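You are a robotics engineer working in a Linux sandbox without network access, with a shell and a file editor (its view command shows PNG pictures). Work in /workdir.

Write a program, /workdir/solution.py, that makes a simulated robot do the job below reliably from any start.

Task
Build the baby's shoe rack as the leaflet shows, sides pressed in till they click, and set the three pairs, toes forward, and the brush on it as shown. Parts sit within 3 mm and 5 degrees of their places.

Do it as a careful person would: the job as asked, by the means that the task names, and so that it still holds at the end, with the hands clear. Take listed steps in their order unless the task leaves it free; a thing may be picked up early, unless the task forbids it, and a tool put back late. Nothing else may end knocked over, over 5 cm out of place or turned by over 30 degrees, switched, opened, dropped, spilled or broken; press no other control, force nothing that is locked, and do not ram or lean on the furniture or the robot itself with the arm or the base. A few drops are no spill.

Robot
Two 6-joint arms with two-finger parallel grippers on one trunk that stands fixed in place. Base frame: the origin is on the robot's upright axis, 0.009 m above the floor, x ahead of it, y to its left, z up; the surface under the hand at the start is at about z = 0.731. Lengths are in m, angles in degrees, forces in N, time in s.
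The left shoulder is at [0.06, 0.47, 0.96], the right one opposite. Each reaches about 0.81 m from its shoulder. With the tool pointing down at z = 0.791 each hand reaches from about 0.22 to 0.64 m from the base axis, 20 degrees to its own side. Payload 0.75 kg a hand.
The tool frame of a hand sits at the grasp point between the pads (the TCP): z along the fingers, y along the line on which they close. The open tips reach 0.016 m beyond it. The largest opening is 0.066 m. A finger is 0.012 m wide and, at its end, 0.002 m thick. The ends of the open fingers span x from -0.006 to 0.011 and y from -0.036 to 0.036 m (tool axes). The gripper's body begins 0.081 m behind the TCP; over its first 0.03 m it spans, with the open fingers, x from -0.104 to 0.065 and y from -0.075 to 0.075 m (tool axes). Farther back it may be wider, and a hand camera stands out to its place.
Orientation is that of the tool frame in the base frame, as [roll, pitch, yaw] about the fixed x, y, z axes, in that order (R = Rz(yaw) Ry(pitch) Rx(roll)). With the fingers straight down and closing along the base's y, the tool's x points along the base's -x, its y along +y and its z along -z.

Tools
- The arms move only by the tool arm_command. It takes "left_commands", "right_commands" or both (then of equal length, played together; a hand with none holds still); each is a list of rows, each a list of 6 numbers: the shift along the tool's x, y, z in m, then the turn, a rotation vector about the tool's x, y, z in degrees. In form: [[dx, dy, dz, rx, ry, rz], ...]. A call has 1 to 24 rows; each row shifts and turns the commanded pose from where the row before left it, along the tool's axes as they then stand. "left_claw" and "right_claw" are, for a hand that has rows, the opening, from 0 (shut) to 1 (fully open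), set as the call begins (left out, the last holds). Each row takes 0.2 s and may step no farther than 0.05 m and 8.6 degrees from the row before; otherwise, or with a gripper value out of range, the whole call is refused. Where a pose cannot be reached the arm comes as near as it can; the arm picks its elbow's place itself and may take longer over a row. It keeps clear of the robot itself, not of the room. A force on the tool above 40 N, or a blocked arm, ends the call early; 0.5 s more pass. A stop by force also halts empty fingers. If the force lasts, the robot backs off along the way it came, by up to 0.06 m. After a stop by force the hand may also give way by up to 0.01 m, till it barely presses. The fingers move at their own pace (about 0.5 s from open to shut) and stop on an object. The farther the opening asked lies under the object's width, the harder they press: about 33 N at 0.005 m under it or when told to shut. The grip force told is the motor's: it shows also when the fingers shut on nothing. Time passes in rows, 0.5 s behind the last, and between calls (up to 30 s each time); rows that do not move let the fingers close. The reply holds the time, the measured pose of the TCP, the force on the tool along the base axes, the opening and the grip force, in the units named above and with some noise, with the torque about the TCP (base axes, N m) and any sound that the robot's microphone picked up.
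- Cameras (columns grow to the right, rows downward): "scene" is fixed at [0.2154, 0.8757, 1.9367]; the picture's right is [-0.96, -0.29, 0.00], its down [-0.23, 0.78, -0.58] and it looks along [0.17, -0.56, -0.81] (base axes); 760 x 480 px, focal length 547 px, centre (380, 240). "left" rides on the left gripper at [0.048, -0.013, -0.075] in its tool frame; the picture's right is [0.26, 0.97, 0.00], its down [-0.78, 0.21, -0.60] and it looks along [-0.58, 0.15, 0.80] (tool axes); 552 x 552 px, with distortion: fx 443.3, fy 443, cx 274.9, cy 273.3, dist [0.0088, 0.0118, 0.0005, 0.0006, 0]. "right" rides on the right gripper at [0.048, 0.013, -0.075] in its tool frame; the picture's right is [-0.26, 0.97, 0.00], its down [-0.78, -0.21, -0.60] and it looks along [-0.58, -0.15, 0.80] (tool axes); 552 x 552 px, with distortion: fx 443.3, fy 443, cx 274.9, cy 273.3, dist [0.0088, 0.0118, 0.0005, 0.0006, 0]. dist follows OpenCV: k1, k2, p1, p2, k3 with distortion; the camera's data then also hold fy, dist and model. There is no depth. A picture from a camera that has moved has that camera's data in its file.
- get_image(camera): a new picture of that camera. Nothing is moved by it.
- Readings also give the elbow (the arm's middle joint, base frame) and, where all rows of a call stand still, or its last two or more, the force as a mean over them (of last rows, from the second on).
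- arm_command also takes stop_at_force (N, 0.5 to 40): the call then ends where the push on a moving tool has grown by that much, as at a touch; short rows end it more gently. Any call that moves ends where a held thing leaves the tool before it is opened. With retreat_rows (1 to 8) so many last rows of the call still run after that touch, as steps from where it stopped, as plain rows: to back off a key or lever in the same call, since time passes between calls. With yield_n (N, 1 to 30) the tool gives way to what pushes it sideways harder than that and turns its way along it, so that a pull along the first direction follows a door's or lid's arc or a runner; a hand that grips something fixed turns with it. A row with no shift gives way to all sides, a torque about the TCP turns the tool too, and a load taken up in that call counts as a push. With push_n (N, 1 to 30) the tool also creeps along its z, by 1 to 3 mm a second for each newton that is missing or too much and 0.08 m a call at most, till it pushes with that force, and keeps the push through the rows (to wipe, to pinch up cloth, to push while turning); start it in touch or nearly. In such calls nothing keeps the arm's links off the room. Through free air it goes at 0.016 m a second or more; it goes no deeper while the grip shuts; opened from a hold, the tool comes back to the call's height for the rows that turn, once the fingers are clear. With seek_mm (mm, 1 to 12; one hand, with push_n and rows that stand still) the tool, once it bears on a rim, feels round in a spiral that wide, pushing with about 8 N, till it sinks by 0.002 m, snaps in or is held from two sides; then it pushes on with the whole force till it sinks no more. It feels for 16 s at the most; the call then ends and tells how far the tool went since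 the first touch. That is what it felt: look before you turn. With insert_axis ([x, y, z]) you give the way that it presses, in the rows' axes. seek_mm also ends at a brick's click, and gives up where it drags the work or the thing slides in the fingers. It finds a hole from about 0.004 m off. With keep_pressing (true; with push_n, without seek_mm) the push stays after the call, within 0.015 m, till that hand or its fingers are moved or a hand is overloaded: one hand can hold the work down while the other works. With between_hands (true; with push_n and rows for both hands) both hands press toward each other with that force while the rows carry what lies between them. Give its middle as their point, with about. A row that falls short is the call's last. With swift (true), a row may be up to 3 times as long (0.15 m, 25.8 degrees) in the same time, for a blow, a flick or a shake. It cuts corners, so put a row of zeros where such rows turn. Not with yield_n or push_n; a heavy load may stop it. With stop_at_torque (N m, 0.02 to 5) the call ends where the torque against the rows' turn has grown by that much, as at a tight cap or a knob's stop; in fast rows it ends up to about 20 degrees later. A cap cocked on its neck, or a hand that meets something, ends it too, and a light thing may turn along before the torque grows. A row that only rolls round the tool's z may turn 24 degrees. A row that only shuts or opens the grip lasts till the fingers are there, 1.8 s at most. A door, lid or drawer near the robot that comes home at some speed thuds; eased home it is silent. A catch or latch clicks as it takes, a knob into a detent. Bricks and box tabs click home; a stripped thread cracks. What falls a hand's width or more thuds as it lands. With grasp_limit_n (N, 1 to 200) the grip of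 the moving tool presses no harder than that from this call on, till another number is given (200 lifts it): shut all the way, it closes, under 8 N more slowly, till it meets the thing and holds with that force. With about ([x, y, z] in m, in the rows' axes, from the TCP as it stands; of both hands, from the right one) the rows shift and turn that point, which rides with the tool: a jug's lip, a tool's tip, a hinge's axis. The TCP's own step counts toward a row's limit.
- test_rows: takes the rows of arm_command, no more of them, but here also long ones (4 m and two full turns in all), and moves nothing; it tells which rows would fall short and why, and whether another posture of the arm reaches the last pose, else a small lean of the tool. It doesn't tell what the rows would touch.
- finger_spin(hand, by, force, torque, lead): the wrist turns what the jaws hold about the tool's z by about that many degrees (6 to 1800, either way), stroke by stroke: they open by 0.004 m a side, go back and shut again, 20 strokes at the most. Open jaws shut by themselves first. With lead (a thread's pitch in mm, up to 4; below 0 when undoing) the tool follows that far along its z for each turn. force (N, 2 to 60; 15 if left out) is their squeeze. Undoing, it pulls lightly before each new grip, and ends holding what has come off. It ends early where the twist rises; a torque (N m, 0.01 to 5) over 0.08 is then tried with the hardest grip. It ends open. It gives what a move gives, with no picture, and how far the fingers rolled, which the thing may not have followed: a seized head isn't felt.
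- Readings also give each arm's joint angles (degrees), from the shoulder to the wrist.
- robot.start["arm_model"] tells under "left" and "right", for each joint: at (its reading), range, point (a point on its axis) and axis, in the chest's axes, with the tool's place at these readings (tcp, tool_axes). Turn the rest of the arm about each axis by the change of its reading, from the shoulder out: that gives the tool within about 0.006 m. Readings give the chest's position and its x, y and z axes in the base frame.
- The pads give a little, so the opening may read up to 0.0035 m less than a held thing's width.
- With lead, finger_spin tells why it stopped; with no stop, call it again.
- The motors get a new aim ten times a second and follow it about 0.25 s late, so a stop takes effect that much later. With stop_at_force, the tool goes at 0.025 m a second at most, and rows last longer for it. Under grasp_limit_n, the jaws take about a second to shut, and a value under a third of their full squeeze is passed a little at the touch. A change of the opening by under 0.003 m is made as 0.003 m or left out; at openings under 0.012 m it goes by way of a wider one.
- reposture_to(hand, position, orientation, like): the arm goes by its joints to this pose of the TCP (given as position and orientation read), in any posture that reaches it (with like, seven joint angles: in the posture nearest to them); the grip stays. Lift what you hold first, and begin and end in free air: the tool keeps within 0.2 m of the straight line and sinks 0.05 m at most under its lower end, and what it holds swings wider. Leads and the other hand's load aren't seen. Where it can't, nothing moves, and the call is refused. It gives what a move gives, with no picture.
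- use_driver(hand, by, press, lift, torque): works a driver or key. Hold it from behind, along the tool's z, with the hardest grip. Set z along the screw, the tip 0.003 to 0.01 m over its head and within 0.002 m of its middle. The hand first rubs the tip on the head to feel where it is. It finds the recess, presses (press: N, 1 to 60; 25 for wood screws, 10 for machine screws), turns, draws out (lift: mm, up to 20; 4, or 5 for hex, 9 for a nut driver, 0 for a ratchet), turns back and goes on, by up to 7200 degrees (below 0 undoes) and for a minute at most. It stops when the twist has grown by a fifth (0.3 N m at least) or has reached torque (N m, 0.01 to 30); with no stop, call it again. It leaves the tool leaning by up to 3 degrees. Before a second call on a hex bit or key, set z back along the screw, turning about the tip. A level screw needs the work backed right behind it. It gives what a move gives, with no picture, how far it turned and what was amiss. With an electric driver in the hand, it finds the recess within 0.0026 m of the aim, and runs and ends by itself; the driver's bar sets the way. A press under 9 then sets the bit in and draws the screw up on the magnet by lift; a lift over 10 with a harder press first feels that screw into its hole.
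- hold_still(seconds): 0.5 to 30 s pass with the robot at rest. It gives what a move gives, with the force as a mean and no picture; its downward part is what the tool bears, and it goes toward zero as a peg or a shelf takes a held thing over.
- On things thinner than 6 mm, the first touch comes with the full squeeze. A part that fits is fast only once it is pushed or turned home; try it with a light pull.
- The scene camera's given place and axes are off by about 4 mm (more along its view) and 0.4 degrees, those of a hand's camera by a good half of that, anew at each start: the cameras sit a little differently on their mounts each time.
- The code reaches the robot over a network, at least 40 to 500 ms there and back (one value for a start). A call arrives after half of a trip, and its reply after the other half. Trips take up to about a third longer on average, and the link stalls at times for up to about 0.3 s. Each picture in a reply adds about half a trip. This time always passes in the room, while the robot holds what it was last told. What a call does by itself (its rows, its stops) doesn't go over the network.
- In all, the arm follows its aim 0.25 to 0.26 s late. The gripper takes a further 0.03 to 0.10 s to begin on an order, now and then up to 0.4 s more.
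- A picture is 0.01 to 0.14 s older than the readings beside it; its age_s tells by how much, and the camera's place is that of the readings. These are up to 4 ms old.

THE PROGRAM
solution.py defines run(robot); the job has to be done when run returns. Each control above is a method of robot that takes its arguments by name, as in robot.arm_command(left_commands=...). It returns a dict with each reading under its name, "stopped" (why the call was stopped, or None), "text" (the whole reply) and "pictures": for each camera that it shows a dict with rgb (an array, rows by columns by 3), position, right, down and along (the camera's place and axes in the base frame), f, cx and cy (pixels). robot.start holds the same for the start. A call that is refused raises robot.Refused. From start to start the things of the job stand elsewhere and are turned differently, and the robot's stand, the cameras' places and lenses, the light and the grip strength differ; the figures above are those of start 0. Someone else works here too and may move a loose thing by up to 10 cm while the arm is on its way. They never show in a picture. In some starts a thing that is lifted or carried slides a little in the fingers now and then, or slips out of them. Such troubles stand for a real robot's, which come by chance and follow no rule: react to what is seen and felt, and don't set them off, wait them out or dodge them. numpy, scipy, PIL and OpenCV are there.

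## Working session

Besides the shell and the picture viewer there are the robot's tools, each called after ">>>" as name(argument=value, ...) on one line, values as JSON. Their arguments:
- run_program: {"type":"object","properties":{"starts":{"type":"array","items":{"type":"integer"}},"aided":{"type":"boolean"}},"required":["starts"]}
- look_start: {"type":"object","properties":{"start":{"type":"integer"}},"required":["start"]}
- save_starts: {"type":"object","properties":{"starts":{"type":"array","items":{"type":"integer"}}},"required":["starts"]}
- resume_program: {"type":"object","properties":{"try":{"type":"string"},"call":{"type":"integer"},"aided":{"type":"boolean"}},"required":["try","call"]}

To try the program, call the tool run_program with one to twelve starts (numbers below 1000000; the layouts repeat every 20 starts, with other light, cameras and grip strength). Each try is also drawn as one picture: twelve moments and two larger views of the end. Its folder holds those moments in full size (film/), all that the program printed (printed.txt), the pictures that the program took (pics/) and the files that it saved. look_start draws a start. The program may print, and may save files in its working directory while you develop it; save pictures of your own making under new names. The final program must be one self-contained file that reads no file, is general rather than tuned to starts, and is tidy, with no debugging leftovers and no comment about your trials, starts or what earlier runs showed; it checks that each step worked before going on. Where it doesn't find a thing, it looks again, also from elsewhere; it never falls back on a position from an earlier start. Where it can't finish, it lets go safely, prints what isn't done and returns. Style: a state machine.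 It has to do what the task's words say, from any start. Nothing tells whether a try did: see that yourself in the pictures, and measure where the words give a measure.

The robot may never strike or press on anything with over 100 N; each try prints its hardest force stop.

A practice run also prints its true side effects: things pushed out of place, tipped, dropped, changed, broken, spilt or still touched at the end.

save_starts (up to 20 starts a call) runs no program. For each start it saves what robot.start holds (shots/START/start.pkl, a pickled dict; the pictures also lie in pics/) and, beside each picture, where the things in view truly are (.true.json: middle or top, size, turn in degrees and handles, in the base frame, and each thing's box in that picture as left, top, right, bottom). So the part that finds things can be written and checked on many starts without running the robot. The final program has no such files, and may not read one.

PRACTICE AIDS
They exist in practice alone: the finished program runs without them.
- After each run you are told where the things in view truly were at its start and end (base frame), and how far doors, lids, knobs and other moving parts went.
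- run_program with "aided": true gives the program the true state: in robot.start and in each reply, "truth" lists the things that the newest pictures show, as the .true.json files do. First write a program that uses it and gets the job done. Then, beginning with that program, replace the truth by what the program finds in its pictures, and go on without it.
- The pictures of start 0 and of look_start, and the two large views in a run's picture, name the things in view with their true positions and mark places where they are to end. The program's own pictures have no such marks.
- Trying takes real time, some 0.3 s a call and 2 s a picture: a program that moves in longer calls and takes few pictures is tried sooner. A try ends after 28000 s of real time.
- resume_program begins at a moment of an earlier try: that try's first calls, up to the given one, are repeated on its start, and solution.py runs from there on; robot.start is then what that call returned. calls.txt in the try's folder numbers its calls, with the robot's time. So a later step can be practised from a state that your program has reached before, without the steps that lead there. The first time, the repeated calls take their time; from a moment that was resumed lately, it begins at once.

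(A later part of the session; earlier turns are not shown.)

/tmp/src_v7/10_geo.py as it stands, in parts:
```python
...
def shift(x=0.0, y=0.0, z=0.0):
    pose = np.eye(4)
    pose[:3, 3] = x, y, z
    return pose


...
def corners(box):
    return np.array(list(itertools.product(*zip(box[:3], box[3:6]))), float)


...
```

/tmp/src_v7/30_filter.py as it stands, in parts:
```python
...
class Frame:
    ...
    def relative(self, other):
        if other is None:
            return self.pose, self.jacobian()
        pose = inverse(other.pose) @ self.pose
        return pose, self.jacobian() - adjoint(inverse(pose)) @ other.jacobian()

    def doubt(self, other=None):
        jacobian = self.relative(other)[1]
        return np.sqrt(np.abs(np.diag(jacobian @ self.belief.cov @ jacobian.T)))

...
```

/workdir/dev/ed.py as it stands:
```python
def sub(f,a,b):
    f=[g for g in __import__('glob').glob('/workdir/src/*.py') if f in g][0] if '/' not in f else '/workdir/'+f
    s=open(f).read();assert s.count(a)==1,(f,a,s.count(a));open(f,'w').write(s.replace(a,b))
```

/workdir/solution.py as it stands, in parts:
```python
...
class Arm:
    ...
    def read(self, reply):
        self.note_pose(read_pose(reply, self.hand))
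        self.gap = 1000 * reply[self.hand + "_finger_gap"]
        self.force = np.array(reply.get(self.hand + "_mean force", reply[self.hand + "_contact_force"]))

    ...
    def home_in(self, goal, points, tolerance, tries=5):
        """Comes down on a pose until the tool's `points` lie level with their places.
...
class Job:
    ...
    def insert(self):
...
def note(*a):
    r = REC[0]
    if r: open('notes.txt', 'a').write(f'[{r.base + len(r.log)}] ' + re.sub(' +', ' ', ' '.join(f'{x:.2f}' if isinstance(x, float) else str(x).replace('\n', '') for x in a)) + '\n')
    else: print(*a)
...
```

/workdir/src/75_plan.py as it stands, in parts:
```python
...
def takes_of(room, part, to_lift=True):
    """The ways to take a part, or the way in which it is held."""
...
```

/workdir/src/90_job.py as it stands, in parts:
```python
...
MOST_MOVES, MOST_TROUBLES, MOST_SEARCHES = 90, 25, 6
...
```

```bash
cd /workdir/dev; python3 - <<'E'
from ed import sub
sub('80_skills','''    miss = arm.home_in(shift(*over * how.way) @ tool, corners([-15, 0, 16, 20, 0, 16]), 0.3 + how.play / 6)''','''    arm.home_in(shift(*over * how.way) @ tool, corners([-15, 0, 16, 20, 0, 16]), 0.3 + how.play / 6)''')
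sub('80_skills','''note("take", "hover miss", miss[0], "at grasp",''','''note("take", "at grasp",''')
E
cat > final.py <<'E'
"""Builds /workdir/solution.py from src/ without the development notes."""
import ast,glob,re,sys,collections
text=''.join(open(f).read() for f in sorted(glob.glob('/workdir/src/*.py')))
lines=text.split('\n');drop=set()
for n in ast.walk(ast.parse(text)):
    if isinstance(n,ast.Expr) and isinstance(n.value,ast.Call) and getattr(n.value.func,'id','')=='note':
        drop|=set(range(n.lineno-1,n.end_lineno))
text='\n'.join(l for i,l in enumerate(lines) if i not in drop)
tree=ast.parse(text)
open('/workdir/solution.py','w').write(text)
print(len(text.split('\n')),'lines; long:',[i+1 for i,l in enumerate(text.split('\n')) if len(l)>120])
words=collections.Counter(re.findall(r'\w+',re.sub(r'"""(.|\n)*?"""|#.*','',text)))
names={n.name for n in ast.walk(tree) if isinstance(n,(ast.FunctionDef,ast.ClassDef))}|{n.id for n in ast.walk(tree) if isinstance(n,ast.Name) and isinstance(n.ctx,ast.Store)}|{n.attr for n in ast.walk(tree) if isinstance(n,ast.Attribute) and isinstance(n.ctx,ast.Store)}|{(a.asname or a.name) for n in ast.walk(tree) if isinstance(n,(ast.Import,ast.ImportFrom)) for a in n.names}
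print('used once:',sorted(n for n in names if words[n]<2))
loads={n.attr for n in ast.walk(tree) if isinstance(n,ast.Attribute) and isinstance(n.ctx,ast.Load)}
print('attributes never read:',sorted(({n.attr for n in ast.walk(tree) if isinstance(n,ast.Attribute) and isinstance(n.ctx,ast.Store)}|{k.arg for n in ast.walk(tree) if isinstance(n,ast.Call) and getattr(n.func,'id','')=='Record' for k in n.keywords if k.arg})-loads))
for f in ast.walk(tree):
    if isinstance(f,ast.FunctionDef):
        st={n.id for n in ast.walk(f) if isinstance(n,ast.Name) and isinstance(n.ctx,ast.Store)}|{a.arg for a in f.args.args}
        un=st-{n.id for n in ast.walk(f) if isinstance(n,ast.Name) and isinstance(n.ctx,ast.Load)}-{'_','self'}
        if un: print('unused in',f.name,un)
import builtins
sys.path.insert(0,'/workdir');import solution
args={a.arg for n in ast.walk(tree) if isinstance(n,ast.arguments) for a in n.args+n.kwonlyargs+[x for x in(n.vararg,n.kwarg) if x]}|{n.name for n in ast.walk(tree) if isinstance(n,ast.ExceptHandler)}
print('undefined:',{n.id for n in ast.walk(tree) if isinstance(n,ast.Name)}-names-args-set(dir(builtins)))
E
python3 final.py; cat ../src/10_geo.py
```

```text
2559 lines; long: [666, 1919]
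used once: ['run']
attributes never read: []
unused in outline {'eye'}
undefined: set()
"""Builds the baby's shoe rack and sets the shoes and the brush on it.

Lengths are in millimetres and angles in radians. The world frame is the base
frame lowered or raised so that z = 0 is the table top. One Kalman filter holds
the errors of the arms and cameras together with the pose of every part; it is
fed by fitting the parts' outlines to the pictures.
"""
import contextlib
import copy
import functools
import itertools
from types import SimpleNamespace as Record

import cv2
import numpy as np
from scipy.ndimage import binary_fill_holes, gaussian_filter1d
from scipy.spatial.transform import Rotation

DEG = np.pi / 180
HANDS = ("left", "right")
UP = np.array([0.0, 0.0, 1.0])


# ---------------------------------------------------------------- geometry

def turn(axis, angle):
    c, s = np.cos(angle), np.sin(angle)
    i, j = (axis + 1) % 3, (axis + 2) % 3
    pose = np.eye(4)
    pose[i, i], pose[i, j], pose[j, i], pose[j, j] = c, -s, s, c
    return pose


def shift(x=0.0, y=0.0, z=0.0):
    pose = np.eye(4)
    pose[:3, 3] = x, y, z
    return pose


def from_twist(twist):
    pose = shift(*twist[:3])
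    pose[:3, :3] = cv2.Rodrigues(np.array(twist[3:], float))[0]
    return pose


def to_twist(pose):
    return np.concatenate([pose[:3, 3], Rotation.from_matrix(pose[:3, :3]).as_rotvec()])


def inverse(pose):
    out = np.eye(4)
    out[:3, :3] = pose[:3, :3].T
    out[:3, 3] = -pose[:3, 3] @ pose[:3, :3]
    return out


def apply(pose, points):
    return np.asarray(points) @ pose[:3, :3].T + pose[:3, 3]


def adjoint(pose):
    x, y, z = pose[:3, 3]
    out = np.zeros((6, 6))
    out[:3, :3] = out[3:, 3:] = pose[:3, :3]
    out[:3, 3:] = np.array([[0, -z, y], [z, 0, -x], [-y, x, 0]]) @ pose[:3, :3]
    return out


def norm(vectors):
    return np.sqrt(np.square(vectors).sum(-1))


def unit(vectors):
    return vectors / np.maximum(norm(vectors), 1e-12)[..., None]


def heading(pose):
    return np.arctan2(pose[1, 0], pose[0, 0])


def spread(x, y, z, roll, pitch, yaw):
    """Standard deviations of a pose, given in millimetres and degrees."""
    return np.array([x, y, z, roll * DEG, pitch * DEG, yaw * DEG])


def covariance(sigma, pose):
    """The covariance in a pose's own axes, for standard deviations along its parent's axes."""
    root = np.kron(np.eye(2), pose[:3, :3].T) * sigma
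    return root @ root.T


def corners(box):
    return np.array(list(itertools.product(*zip(box[:3], box[3:6]))), float)


# -------------------------------------------------------------- kinematics

SHOULDER = {"left": np.array([60.0, 470.0, 960.0]), "right": np.array([60.0, -470.0, 960.0])}
UPPER_ARM, FOREARM, HAND = np.array([59.55, 0.0, 300.0]), 300.0, 199.7
JOINT_AXES = (2, 1, 1, 0, 1, 0)
JOINT_LOW = np.array([-150, -35, 24, -150, 8, -171]) * DEG
JOINT_HIGH = np.array([150, 69.5, 168, 150, 122, 171]) * DEG


def links(q):
    """Frames of the six joints and of the tool, relative to the shoulder."""
    waist = turn(2, q[0])
    shoulder = waist @ turn(1, q[1])
    elbow = shoulder @ shift(*UPPER_ARM) @ turn(1, q[2] - np.pi / 2)
    forearm = elbow @ shift(FOREARM) @ turn(0, q[3])
    wrist = forearm @ turn(1, q[4])
    flange = wrist @ turn(0, q[5])
    return np.array([waist, shoulder, elbow, forearm, wrist, flange,
                     flange @ shift(HAND) @ turn(1, np.pi / 2)])


def solve_joints(tool):
    """Joint angles for a tool pose relative to the shoulder, or None if it is too far."""
    wrist = tool[:3, 3] - HAND * tool[:3, 2]
    reach, upper = norm(wrist), norm(UPPER_ARM)
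    if not 50 < reach < upper + FOREARM:
        return None
    rise = np.arcsin(wrist[2] / reach)
    at_shoulder = np.arccos((upper ** 2 + reach ** 2 - FOREARM ** 2) / (2 * upper * reach))
    at_wrist = np.arccos((FOREARM ** 2 + reach ** 2 - upper ** 2) / (2 * FOREARM * reach))
    waist = np.arctan2(wrist[1], wrist[0])
    shoulder = np.arctan2(UPPER_ARM[2], UPPER_ARM[0]) - rise - at_shoulder
    rest = (turn(2, waist) @ turn(1, at_wrist - rise)).T @ tool @ turn(1, -np.pi / 2)
    return np.array([waist, shoulder, at_wrist - rise + np.pi / 2 - shoulder,
                     np.arctan2(rest[1, 0], -rest[2, 0]), np.arccos(min(1, max(-1, rest[0, 0]))),
                     np.arctan2(rest[0, 1], rest[0, 2])])


def joint_jacobian(frames):
    """Motion of the tool point per joint, along the world's axes."""
    axes = frames[range(6), :3, JOINT_AXES]
    return np.hstack([np.cross(axes, frames[6, :3, 3] - frames[:6, :3, 3]), axes]).T


def gravity_torque(frames, load=0.0):
    """Torque (N m) that the arm's weight and a load (kg) put on each joint."""
    axes, origins = frames[range(6), :3, JOINT_AXES], frames[:6, :3, 3]
    torque = np.zeros(6)
    for link, mass, centre in ((1, 0.79, (20, 0, 226)), (2, 0.32, (106, 0, 0)),
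                               (3, 0.41, (-49, 7, 0)), (4, 0.12, (47, 0, 11)),
                               (5, 0.60, (112, 0, 9)), (5, load, (HAND, 0, 0))):
        lever = (apply(frames[link], centre) - origins)[:link + 1]
        moment = lever[:, 0] * axes[:link + 1, 1] - lever[:, 1] * axes[:link + 1, 0]
        torque[:link + 1] += 0.00981 * mass * moment
    return torque
```

```bash
cd /workdir; sed -n '666p;1919p' solution.py; cat src/30_filter.py src/65_search.py
```

```text
            votes += min(size, 1.5) * np.clip(contrast / 0.25 - 1, -1, 1) * np.r_[-corner[2], corner[1], corner[2], -corner[1]]
    pairs = sorted(itertools.product(takes_of(room, part)[:80], grasps), key=lambda pair: pair[0].cost + pair[1].cost / 2)


# --------------------------------------------------------------- estimator

class Belief:
    """A Kalman filter whose state is handed out in blocks."""

    def __init__(self):
        self.x, self.cov = np.zeros(0), np.zeros((0, 0))

    def add(self, sigma):
        block = slice(len(self.x), len(self.x) + len(sigma))
        self.x, self.cov = np.pad(self.x, (0, len(sigma))), np.pad(self.cov, (0, len(sigma)))
        self.fade(block, sigma)
        return block

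    def fade(self, block, sigma, keep=0.0):
        """Lets a block forget its value, all of it or all but the share `keep`."""
        self.x[block] *= keep
        self.cov[block, :] *= keep
        self.cov[:, block] *= keep
        self.cov[block, block] += np.diag(np.square(sigma)) * (1 - keep ** 2)

    def substitute(self, block, jacobian):
        """Gives a block a new meaning: its error is now `jacobian` times the state's error."""
        self.x[block] = 0
        self.cov[block, :] = jacobian @ self.cov
        self.cov[:, block] = self.cov @ jacobian.T

    def fuse(self, jacobian, information, pull):
        """Takes in a measurement of `jacobian` times the state, in information form."""
        cross = self.cov @ jacobian.T
        gain = cross @ np.linalg.inv(np.eye(len(pull)) + information @ jacobian @ cross)
        self.x += gain @ pull
        self.cov -= gain @ information @ cross.T
        self.cov = (self.cov + self.cov.T) / 2


class Frame:
    """An uncertain pose, relative to a parent frame or to the world."""

    def __init__(self, belief, parent, local, sigma):
        self.belief, self.parent, self.nominal = belief, parent, local
        self.block = belief.add(sigma)

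    @property
    def local(self):
        return self.nominal @ from_twist(self.belief.x[self.block])

    @property
    def pose(self):
        return self.parent.pose @ self.local if self.parent else self.local

    def jacobian(self):
        """Twist of this frame, in its own axes, per change of the state."""
        out = np.zeros((6, len(self.belief.x)))
        out[:, self.block] = np.eye(6)
        return out + adjoint(inverse(self.local)) @ self.parent.jacobian() if self.parent else out

    def relative(self, other):
        if other is None:
            return self.pose, self.jacobian()
        pose = inverse(other.pose) @ self.pose
        return pose, self.jacobian() - adjoint(inverse(pose)) @ other.jacobian()

    def doubt(self, other=None):
        jacobian = self.relative(other)[1]
        return np.sqrt(np.abs(np.diag(jacobian @ self.belief.cov @ jacobian.T)))

    def attach(self, parent):
        self.nominal, jacobian = self.relative(parent)
        self.parent = parent
        self.belief.substitute(self.block, jacobian)

    def put(self, parent, local, sigma):
        self.parent, self.nominal = parent, local
        self.belief.fade(self.block, np.zeros(6))
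        self.blur(sigma)

    def blur(self, sigma):
        """Adds doubt, given along the parent's axes."""
        self.nominal = self.local
        self.belief.x[self.block] = 0
        self.belief.cov[self.block, self.block] += covariance(sigma, self.nominal)


# ------------------------------------------------- searching for a lost part

@functools.cache
def patches(shape):
    """Points spread evenly over a shape's surface, with their normals and paints."""
    random, boxes = np.random.default_rng(0), shape.boxes
    size = boxes[:, 3:] - boxes[:, :3]
    area = np.tile(size.prod(1)[:, None] / size, 2).ravel()
    box, face = np.divmod(random.choice(len(area), 900, p=area / area.sum()), 6)
    normal = np.vstack([-np.eye(3), np.eye(3)])[face]
    point = boxes[box, :3] + size[box] * np.clip(random.random((900, 3)) + normal, 0, 1)
    beside = (point + 0.1 * normal)[:, None]
    bare = np.flatnonzero(~((beside > boxes[:, :3]) & (beside < boxes[:, 3:])).all(2).any(1))[:240]
    return np.float32(point[bare]), np.float32(normal[bare]), shape.paints[box[bare]]


class Novelty:
    """For each pixel of a view and each paint: how much better that paint fits than what is known to be there."""

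    STEP = 3

    def __init__(self, room, view):
        self.view = view
        chances = np.dstack([view.chance([paint])[::self.STEP, ::self.STEP] for paint in range(DARK + 1)])
        size = chances.shape[:2]
        rays = view.rays(self.STEP * np.indices(size)[::-1].reshape(2, -1).T)
        depth, expected = (values.reshape(size) for values in cast(rays, room.bodies(view)))
        down = rays.reshape(*size, 3) @ view.pose[:3, :3].T
        floor = view.pose[2, 3] / np.maximum(-down[..., 2], 0.01)
        plain = np.ones_like(view.clear)
        for shape, pose in room.bodies(view):
            if shape.name in ("shoe", "leaflet"):
                view.cover(plain, apply(pose, skin(shape)), 6)
        on_table = room.inland(view.pose[:3, 3] + floor[..., None] * down) > 6
        explained = np.float32((plain[::self.STEP, ::self.STEP] == 0) | ~on_table & (expected == TABLE))
        for paint in set(expected.ravel()):
            near = cv2.dilate(np.uint8(expected == paint), np.ones((3, 3), np.uint8))
            explained = np.minimum(explained + near * chances[..., paint], 1)
        gain = np.log((chances + 0.1) / (explained[..., None] + 0.1)) * view.clear[::self.STEP, ::self.STEP, None]
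        self.gain, self.depth = np.float32(gain), np.minimum(depth, floor)

    def at(self, points, paints):
        """The gain of points that are given in the world; hidden ones have none."""
        to_camera = np.float32(inverse(self.view.pose))
        points = apply(to_camera, points)
        cells = np.clip(self.view.pixels(points) / self.STEP + 0.5, 0, np.array(self.depth.shape[::-1]) - 1)
        column, row = np.moveaxis(cells.astype(int), -1, 0)
        return self.gain[row, column, paints] * (points[..., 2] < self.depth[row, column] + 2)


def rate_poses(novelties, shape, poses):
    """How much a shape in each of the poses would explain."""
    point, normal, paint = patches(shape)
    axes = np.float32(poses[:, :3, :3].transpose(0, 2, 1))
    points, normals = point @ axes + np.float32(poses[:, None, :3, 3]), normal @ axes
    rating = np.minimum(points[..., 2].min(1) + 1, 0) * 0.02 * len(novelties)
    for novelty in novelties:
        sight = unit(novelty.view.pose[:3, 3] - poses[:, :3, 3])
        rating += (np.maximum(normals @ np.float32(sight)[:, :, None], 0)[..., 0] * novelty.at(points, paint)).mean(1)
    return rating


def stack_poses(positions, rotations):
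    poses = np.tile(np.eye(4), (len(positions), 1, 1))
    poses[:, :3, :3], poses[:, :3, 3] = rotations.as_matrix(), positions
    return poses


def anneal(novelties, shape, poses, steps, count):
    """The best pose that a swarm finds from the given ones, and its rating; things tend to lie low."""
    random, middle = np.random.default_rng(0), shift(*middle_of(shape))
    half = (shape.bounds[3:] - shape.bounds[:3]) / 2
    reach = np.r_[1 + half / 60, 1.2 / np.sqrt(half @ half - half ** 2)]
    for step in (*steps, 0):
        rating = rate_poses(novelties, shape, poses)
        elite = poses[np.argsort(0.005 * (poses @ middle)[:, 2, 3] - rating)[:count // 10]]
        twists = step * reach * random.standard_normal((count, 6)) * (random.random((count, 6)) < 0.6)
        moves = middle @ stack_poses(twists[:, :3], Rotation.from_rotvec(twists[:, 3:])) @ inverse(middle)
        poses = np.vstack([elite, elite[np.arange(count) % len(elite)] @ moves])
    return poses[0], rating.max()


def rough_pose(room, novelties, shape):
    """Where a shape explains the most of what is new in the views, or None if there is no such place."""
    random = room.random
    cells = MAP[room.table > 0]
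    points = np.column_stack([cells[random.integers(len(cells), size=400000)], 170 * random.random(400000) ** 2])
    gain = sum(np.max([novelty.at(points, paint) for paint in set(shape.paints)], 0) for novelty in novelties)
    points = points[np.argsort(-gain)[:500]]
    a, b = points[random.integers(len(points), size=(2, 30000))]
    length = 2 * shape.bounds[3 + long_axis(shape)]
    pairs = np.argsort(np.abs(norm(b - a) / length - 0.55) > 0.4, kind="stable")[:2000]
    way = unit(b - a)[pairs]
    angles = np.column_stack([np.arctan2(way[:, 1], way[:, 0]), -np.arcsin(way[:, 2]) * random.integers(2, size=2000),
                              np.pi / 2 * random.integers(4, size=2000)])
    poses = stack_poses((a + b)[pairs] / 2, Rotation.from_euler("ZYX", angles))
    poses = poses @ turn(2, -90 * DEG * long_axis(shape)) @ shift(*-middle_of(shape))
    pose, rating = anneal(novelties, shape, poses, (9, 7, 5, 4, 3, 2, 1.5), 300)
    note("rough", shape.name, pose[:3, 3], rating)
    return pose if rating > 0.05 else None


def tumbled(shape):
    """The covariance of a pose that was found by colours alone."""
    half = (shape.bounds[3:] - shape.bounds[:3]) / 2
    return np.diag(np.square(np.r_[1.5 + half / 40, 2.5 / np.sqrt(half @ half - half ** 2)]))


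def fit_jointly(room, views, shape, pose):
    """The pose near a rough one at which a shape's edges fit those in all of the views at once."""
    for scale in (2, 1.2, 0.6):
        root = scale * np.sqrt(tumbled(shape))
        edges = {view: expected_edges(view, shape, inverse(view.pose) @ pose, room.bodies(view)) for view in views}
        edges = {view: seen for view, seen in edges.items() if len(seen.pixel)}
        if edges:
            motion = np.vstack([seen.motion for seen in edges.values()]) @ root
            width = np.clip(np.percentile(norm(motion), 90), 4, 40)
            offset, merit = np.hstack([found_edges(view, seen, int(3 * width)) for view, seen in edges.items()])
            pose = pose @ from_twist(root @ search_twist(motion, offset, merit, width, 400))
    return pose


def finds_near(room, views, shape, pose):
    """Fits a shape to the views from a rough pose, both freely and lying flat."""
    for variant in variants_of(shape):
        find = room.appraise(views, variant, fit_jointly(room, views, variant, pose), tumbled(shape) / 9)
        find.sigma, find.quality = TILTED, find.quality - 0.04
        flat = laid_flat(variant, find.pose)
        yield from (find, room.appraise(views, variant, flat, covariance(0.6 * ROUGHLY, flat)))


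def relocate(room, views, part):
    """Looks in the views for a part that may lie anywhere and anyhow."""
    shape, novelties = part.shape, [Novelty(room, view) for view in views]
    turns = [turned_over(shape, quarters, flip) for quarters in range(4) for flip in range(2 - (shape in REVERSIBLE))]

    def rated(find):
        find.quality += rate_poses(novelties, find.shape, find.pose[None])[0] / 4
        return find

    finds, pose = [rated(find) for find in room.standing_finds(views, shape, 3)], rough_pose(room, novelties, shape)
    if pose is not None:
        starts = [anneal(novelties, shape, pose[None] @ way, (4, 3, 2.5, 2, 1.5, 1, 0.7), 80)[0] for way in turns]
        for _ in range(3 if shape in BARS else 1):
            finds += [rated(find) for start in starts for find in finds_near(room, views, shape, start)]
            starts = max(finds, key=lambda find: find.quality).pose @ turns
    note("finds", *[f"({f.quality:.2f} {f.share:.2f} {f.sigma is TILTED})" for f in sorted(finds, key=lambda f: -f.quality)[:3]])
    room.adopt(views, finds, [part])
```

```bash
cd /workdir/dev; grep -n "\.doubt(" ../src/* harness.py run_*.py; grep -n "votes += min" -B8 -A2 ../src/40_vision.py; python3 - <<'E'
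from ed import sub
sub('30_filter','''    def doubt(self, other=None):
        jacobian = self.relative(other)[1]
        return np.sqrt(np.abs(np.diag(jacobian @ self.belief.cov @ jacobian.T)))

''','')
sub('40_vision','''            votes += min(size, 1.5) * np.clip(contrast / 0.25 - 1, -1, 1) * np.r_[-corner[2], corner[1], corner[2], -corner[1]]
''','''            faces = np.r_[-corner[2], corner[1], corner[2], -corner[1]]
            votes += min(size, 1.5) * np.clip(contrast / 0.25 - 1, -1, 1) * faces
''')
sub('75_plan','''    pairs = sorted(itertools.product(takes_of(room, part)[:80], grasps), key=lambda pair: pair[0].cost + pair[1].cost / 2)
''','''    pairs = sorted(itertools.product(takes_of(room, part)[:80], grasps),
                   key=lambda pair: pair[0].cost + pair[1].cost / 2)
''')
sub('90_job','''        self.troubles += 1
        if state != "recover":
            self.comeback = state if state in ("start", "find_plinth", "calibrate") else "choose"
        return "withdraw" if state == "unload" else "recover" if self.troubles < MOST_TROUBLES else "unload"
''','''        if state in ("unload", "withdraw"):
            return "withdraw" if state == "unload" else "report"
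        if state != "recover":
            self.comeback = state if state in ("start", "find_plinth", "calibrate") else "choose"
        self.troubles += 1
        return "recover" if self.troubles < MOST_TROUBLES else "unload"
''')
sub('90_job','''        except Trouble as trouble:
''','''        except (Trouble, ArithmeticError, LookupError, ValueError, cv2.error) as trouble:
''')
E
python3 final.py; cat m1.py | head -50
```

```text
196-        spot = corner * half - 4.5 * (corner - face) + [x, 0, half[2]]
197-        points = apply(pose, spot + np.outer([-13, -10, 10, 13, -3, 0, 3], [1, 0, 0]))
198-        pixels, sight = view.pixels(points), unit(inverse(pose)[:3, 3] - spot)
199-        size = sight @ face * view.focal[0] / max(points[5, 2], 25)
200-        if size > 0.5 and sample(view.clear, pixels, cv2.INTER_NEAREST).all() \
201-                and (cast(view.rays(pixels), others)[0] > points[:, 2]).all():
202-            colour = np.log(sample(view.rgb, pixels) + 12.0)
203-            contrast = norm(colour[4:, None] - colour[:4]).min(1).max()
204:            votes += min(size, 1.5) * np.clip(contrast / 0.25 - 1, -1, 1) * np.r_[-corner[2], corner[1], corner[2], -corner[1]]
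205-    return votes
206-
2559 lines; long: []
used once: ['run']
attributes never read: []
unused in outline {'eye'}
undefined: set()
# kinematic mock: whole job without physics or vision
from p1 import *
import lib
G=lib.__dict__
class Mock:
    class Refused(Exception): pass
    def __init__(s,R):
        s.R=R;s.start=R.robot.start;s.cmd={a.hand:links(a.tool.q)[6] for a in R.arms};s.q={a.hand:a.tool.q for a in R.arms};s.gap={h:66 for h in HANDS};s.t=0;s.n=0;s.rng=np.random.default_rng(0);s.worst=[]
    def reply(s):
        r=dict(stopped=None,text='',t=s.t);s.n+=1
        for h in HANDS:
            P=shift(*SHOULDER[h])@links(s.q[h]+SAG*gravity_torque(links(s.q[h])))[6]
            r.update({h+'_position':P[:3,3]/1e3,h+'_orientation':Rotation.from_matrix(P[:3,:3]).as_euler('xyz',degrees=True),h+'_finger_gap':s.gap[h]/1e3,h+'_contact_force':[0,0,0]})
        if any(f.name=='press' for f in traceback.extract_stack(limit=8)): r['heard']='snap'
        return r
    def go(s,h):
        qa=solve_joints(s.cmd[h]@from_twist(s.rng.normal(0,1,6)*spread(.2,.2,.2,.08,.08,.08)))
        if qa is None: print('  UNREACHABLE');return
        s.q[h]=np.clip(s.q[h],qa-FRICTION,qa+FRICTION);a=s.R.arms[h=='right'];q=s.q[h]+SAG*gravity_torque(links(s.q[h]))
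        c=clearance(a,q,s.gap[h],s.O)
        if min(c)<-1.5: s.worst.append((round(float(min(c)),1),'FB'[int(np.argmin(c))],[f.name for f in traceback.extract_stack()][2:-5]))
    def reposture_to(s,hand,position,orientation,like):
        M=shift(*np.array(position)*1e3-SHOULDER[hand]);M[:3,:3]=Rotation.from_euler('xyz',orientation,degrees=True).as_matrix();s.cmd[hand]=M;s.O=s.R.obstacles();s.go(hand);return s.reply()
    def arm_command(s,**k):
        h='left' if 'left_commands' in k else 'right';a=s.R.arms[h=='right'];s.O=s.R.obstacles([a.held])
        if h+'_claw' in k: s.gap[h]=max(66*k[h+'_claw'],a.grasp.width-1 if a.held else 0)
        for row in np.array(k[h+'_commands']):
            assert norm(row[:3])<.05 and norm(row[3:])<8.6
            s.cmd[h]=s.cmd[h]@from_twist(row*spread(1e3,1e3,1e3,1,1,1));s.t+=.2
            if norm(row)>1e-6: s.go(h)
        s.t+=.9;return s.reply()
def observe(R,camera):
    view=copy.copy(camera.view);view.follow_camera();R.hide_robot(view);view.fits={p:None for p in R.parts};R.robot.t+=.6;R.robot.n+=1
    for p in {R.plinth,R.job.move.part if R.job.move else R.plinth,*[q for q in R.pieces if q.scatter(R.plinth)>.9 and q.slot]}:
        pose=p.relative(camera.frame)[0]
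        if view.shows(apply(pose,corners(p.shape.bounds))) and plainness(expected_edges(view,p.shape,pose,R.bodies(view,[p]))).sum()>18:
            R.belief.cov[:]=foresee(R,view,[p]).cov;view.fits[p]=Record(good=True,absent=False)
    return view
Room.observe=observe;Arm.home_in=lib._home;G['note']=lambda *a:None
for n in map(int,sys.argv[1:]):
    R=truth_room(n);job=Job(R.robot);job.room=R;R.job=job;M=R.robot=Mock(R);R.belief.cov*=.003;t=time.time()
    for a in R.arms: a.reposture(a.rest)
    state='choose';out=[]
    for i,f in eval(os.environ.get('FACES','{}')).items():
        p=R.parts[i];p.face=f;p.settle(None,next(resting_spots(R,p,False)),LYING)
    while state:
        try: state=getattr(job,state)()
        except Trouble as e: out.append(f'{state} {job.move.part.shape.name}: {e}');state=job.after_trouble(state) if job.troubles<6 else None
        if M.worst: out.append((job.move.part.shape.name,min(M.worst)));M.worst=[]
    print(n,'placed',sum(bool(p.slot) for p in R.pieces),'moves',sum(p.moves for p in R.pieces),'t',round(M.t),'calls',M.n,'cpu',round(time.time()-t),*out,sep=' ',flush=True)
```

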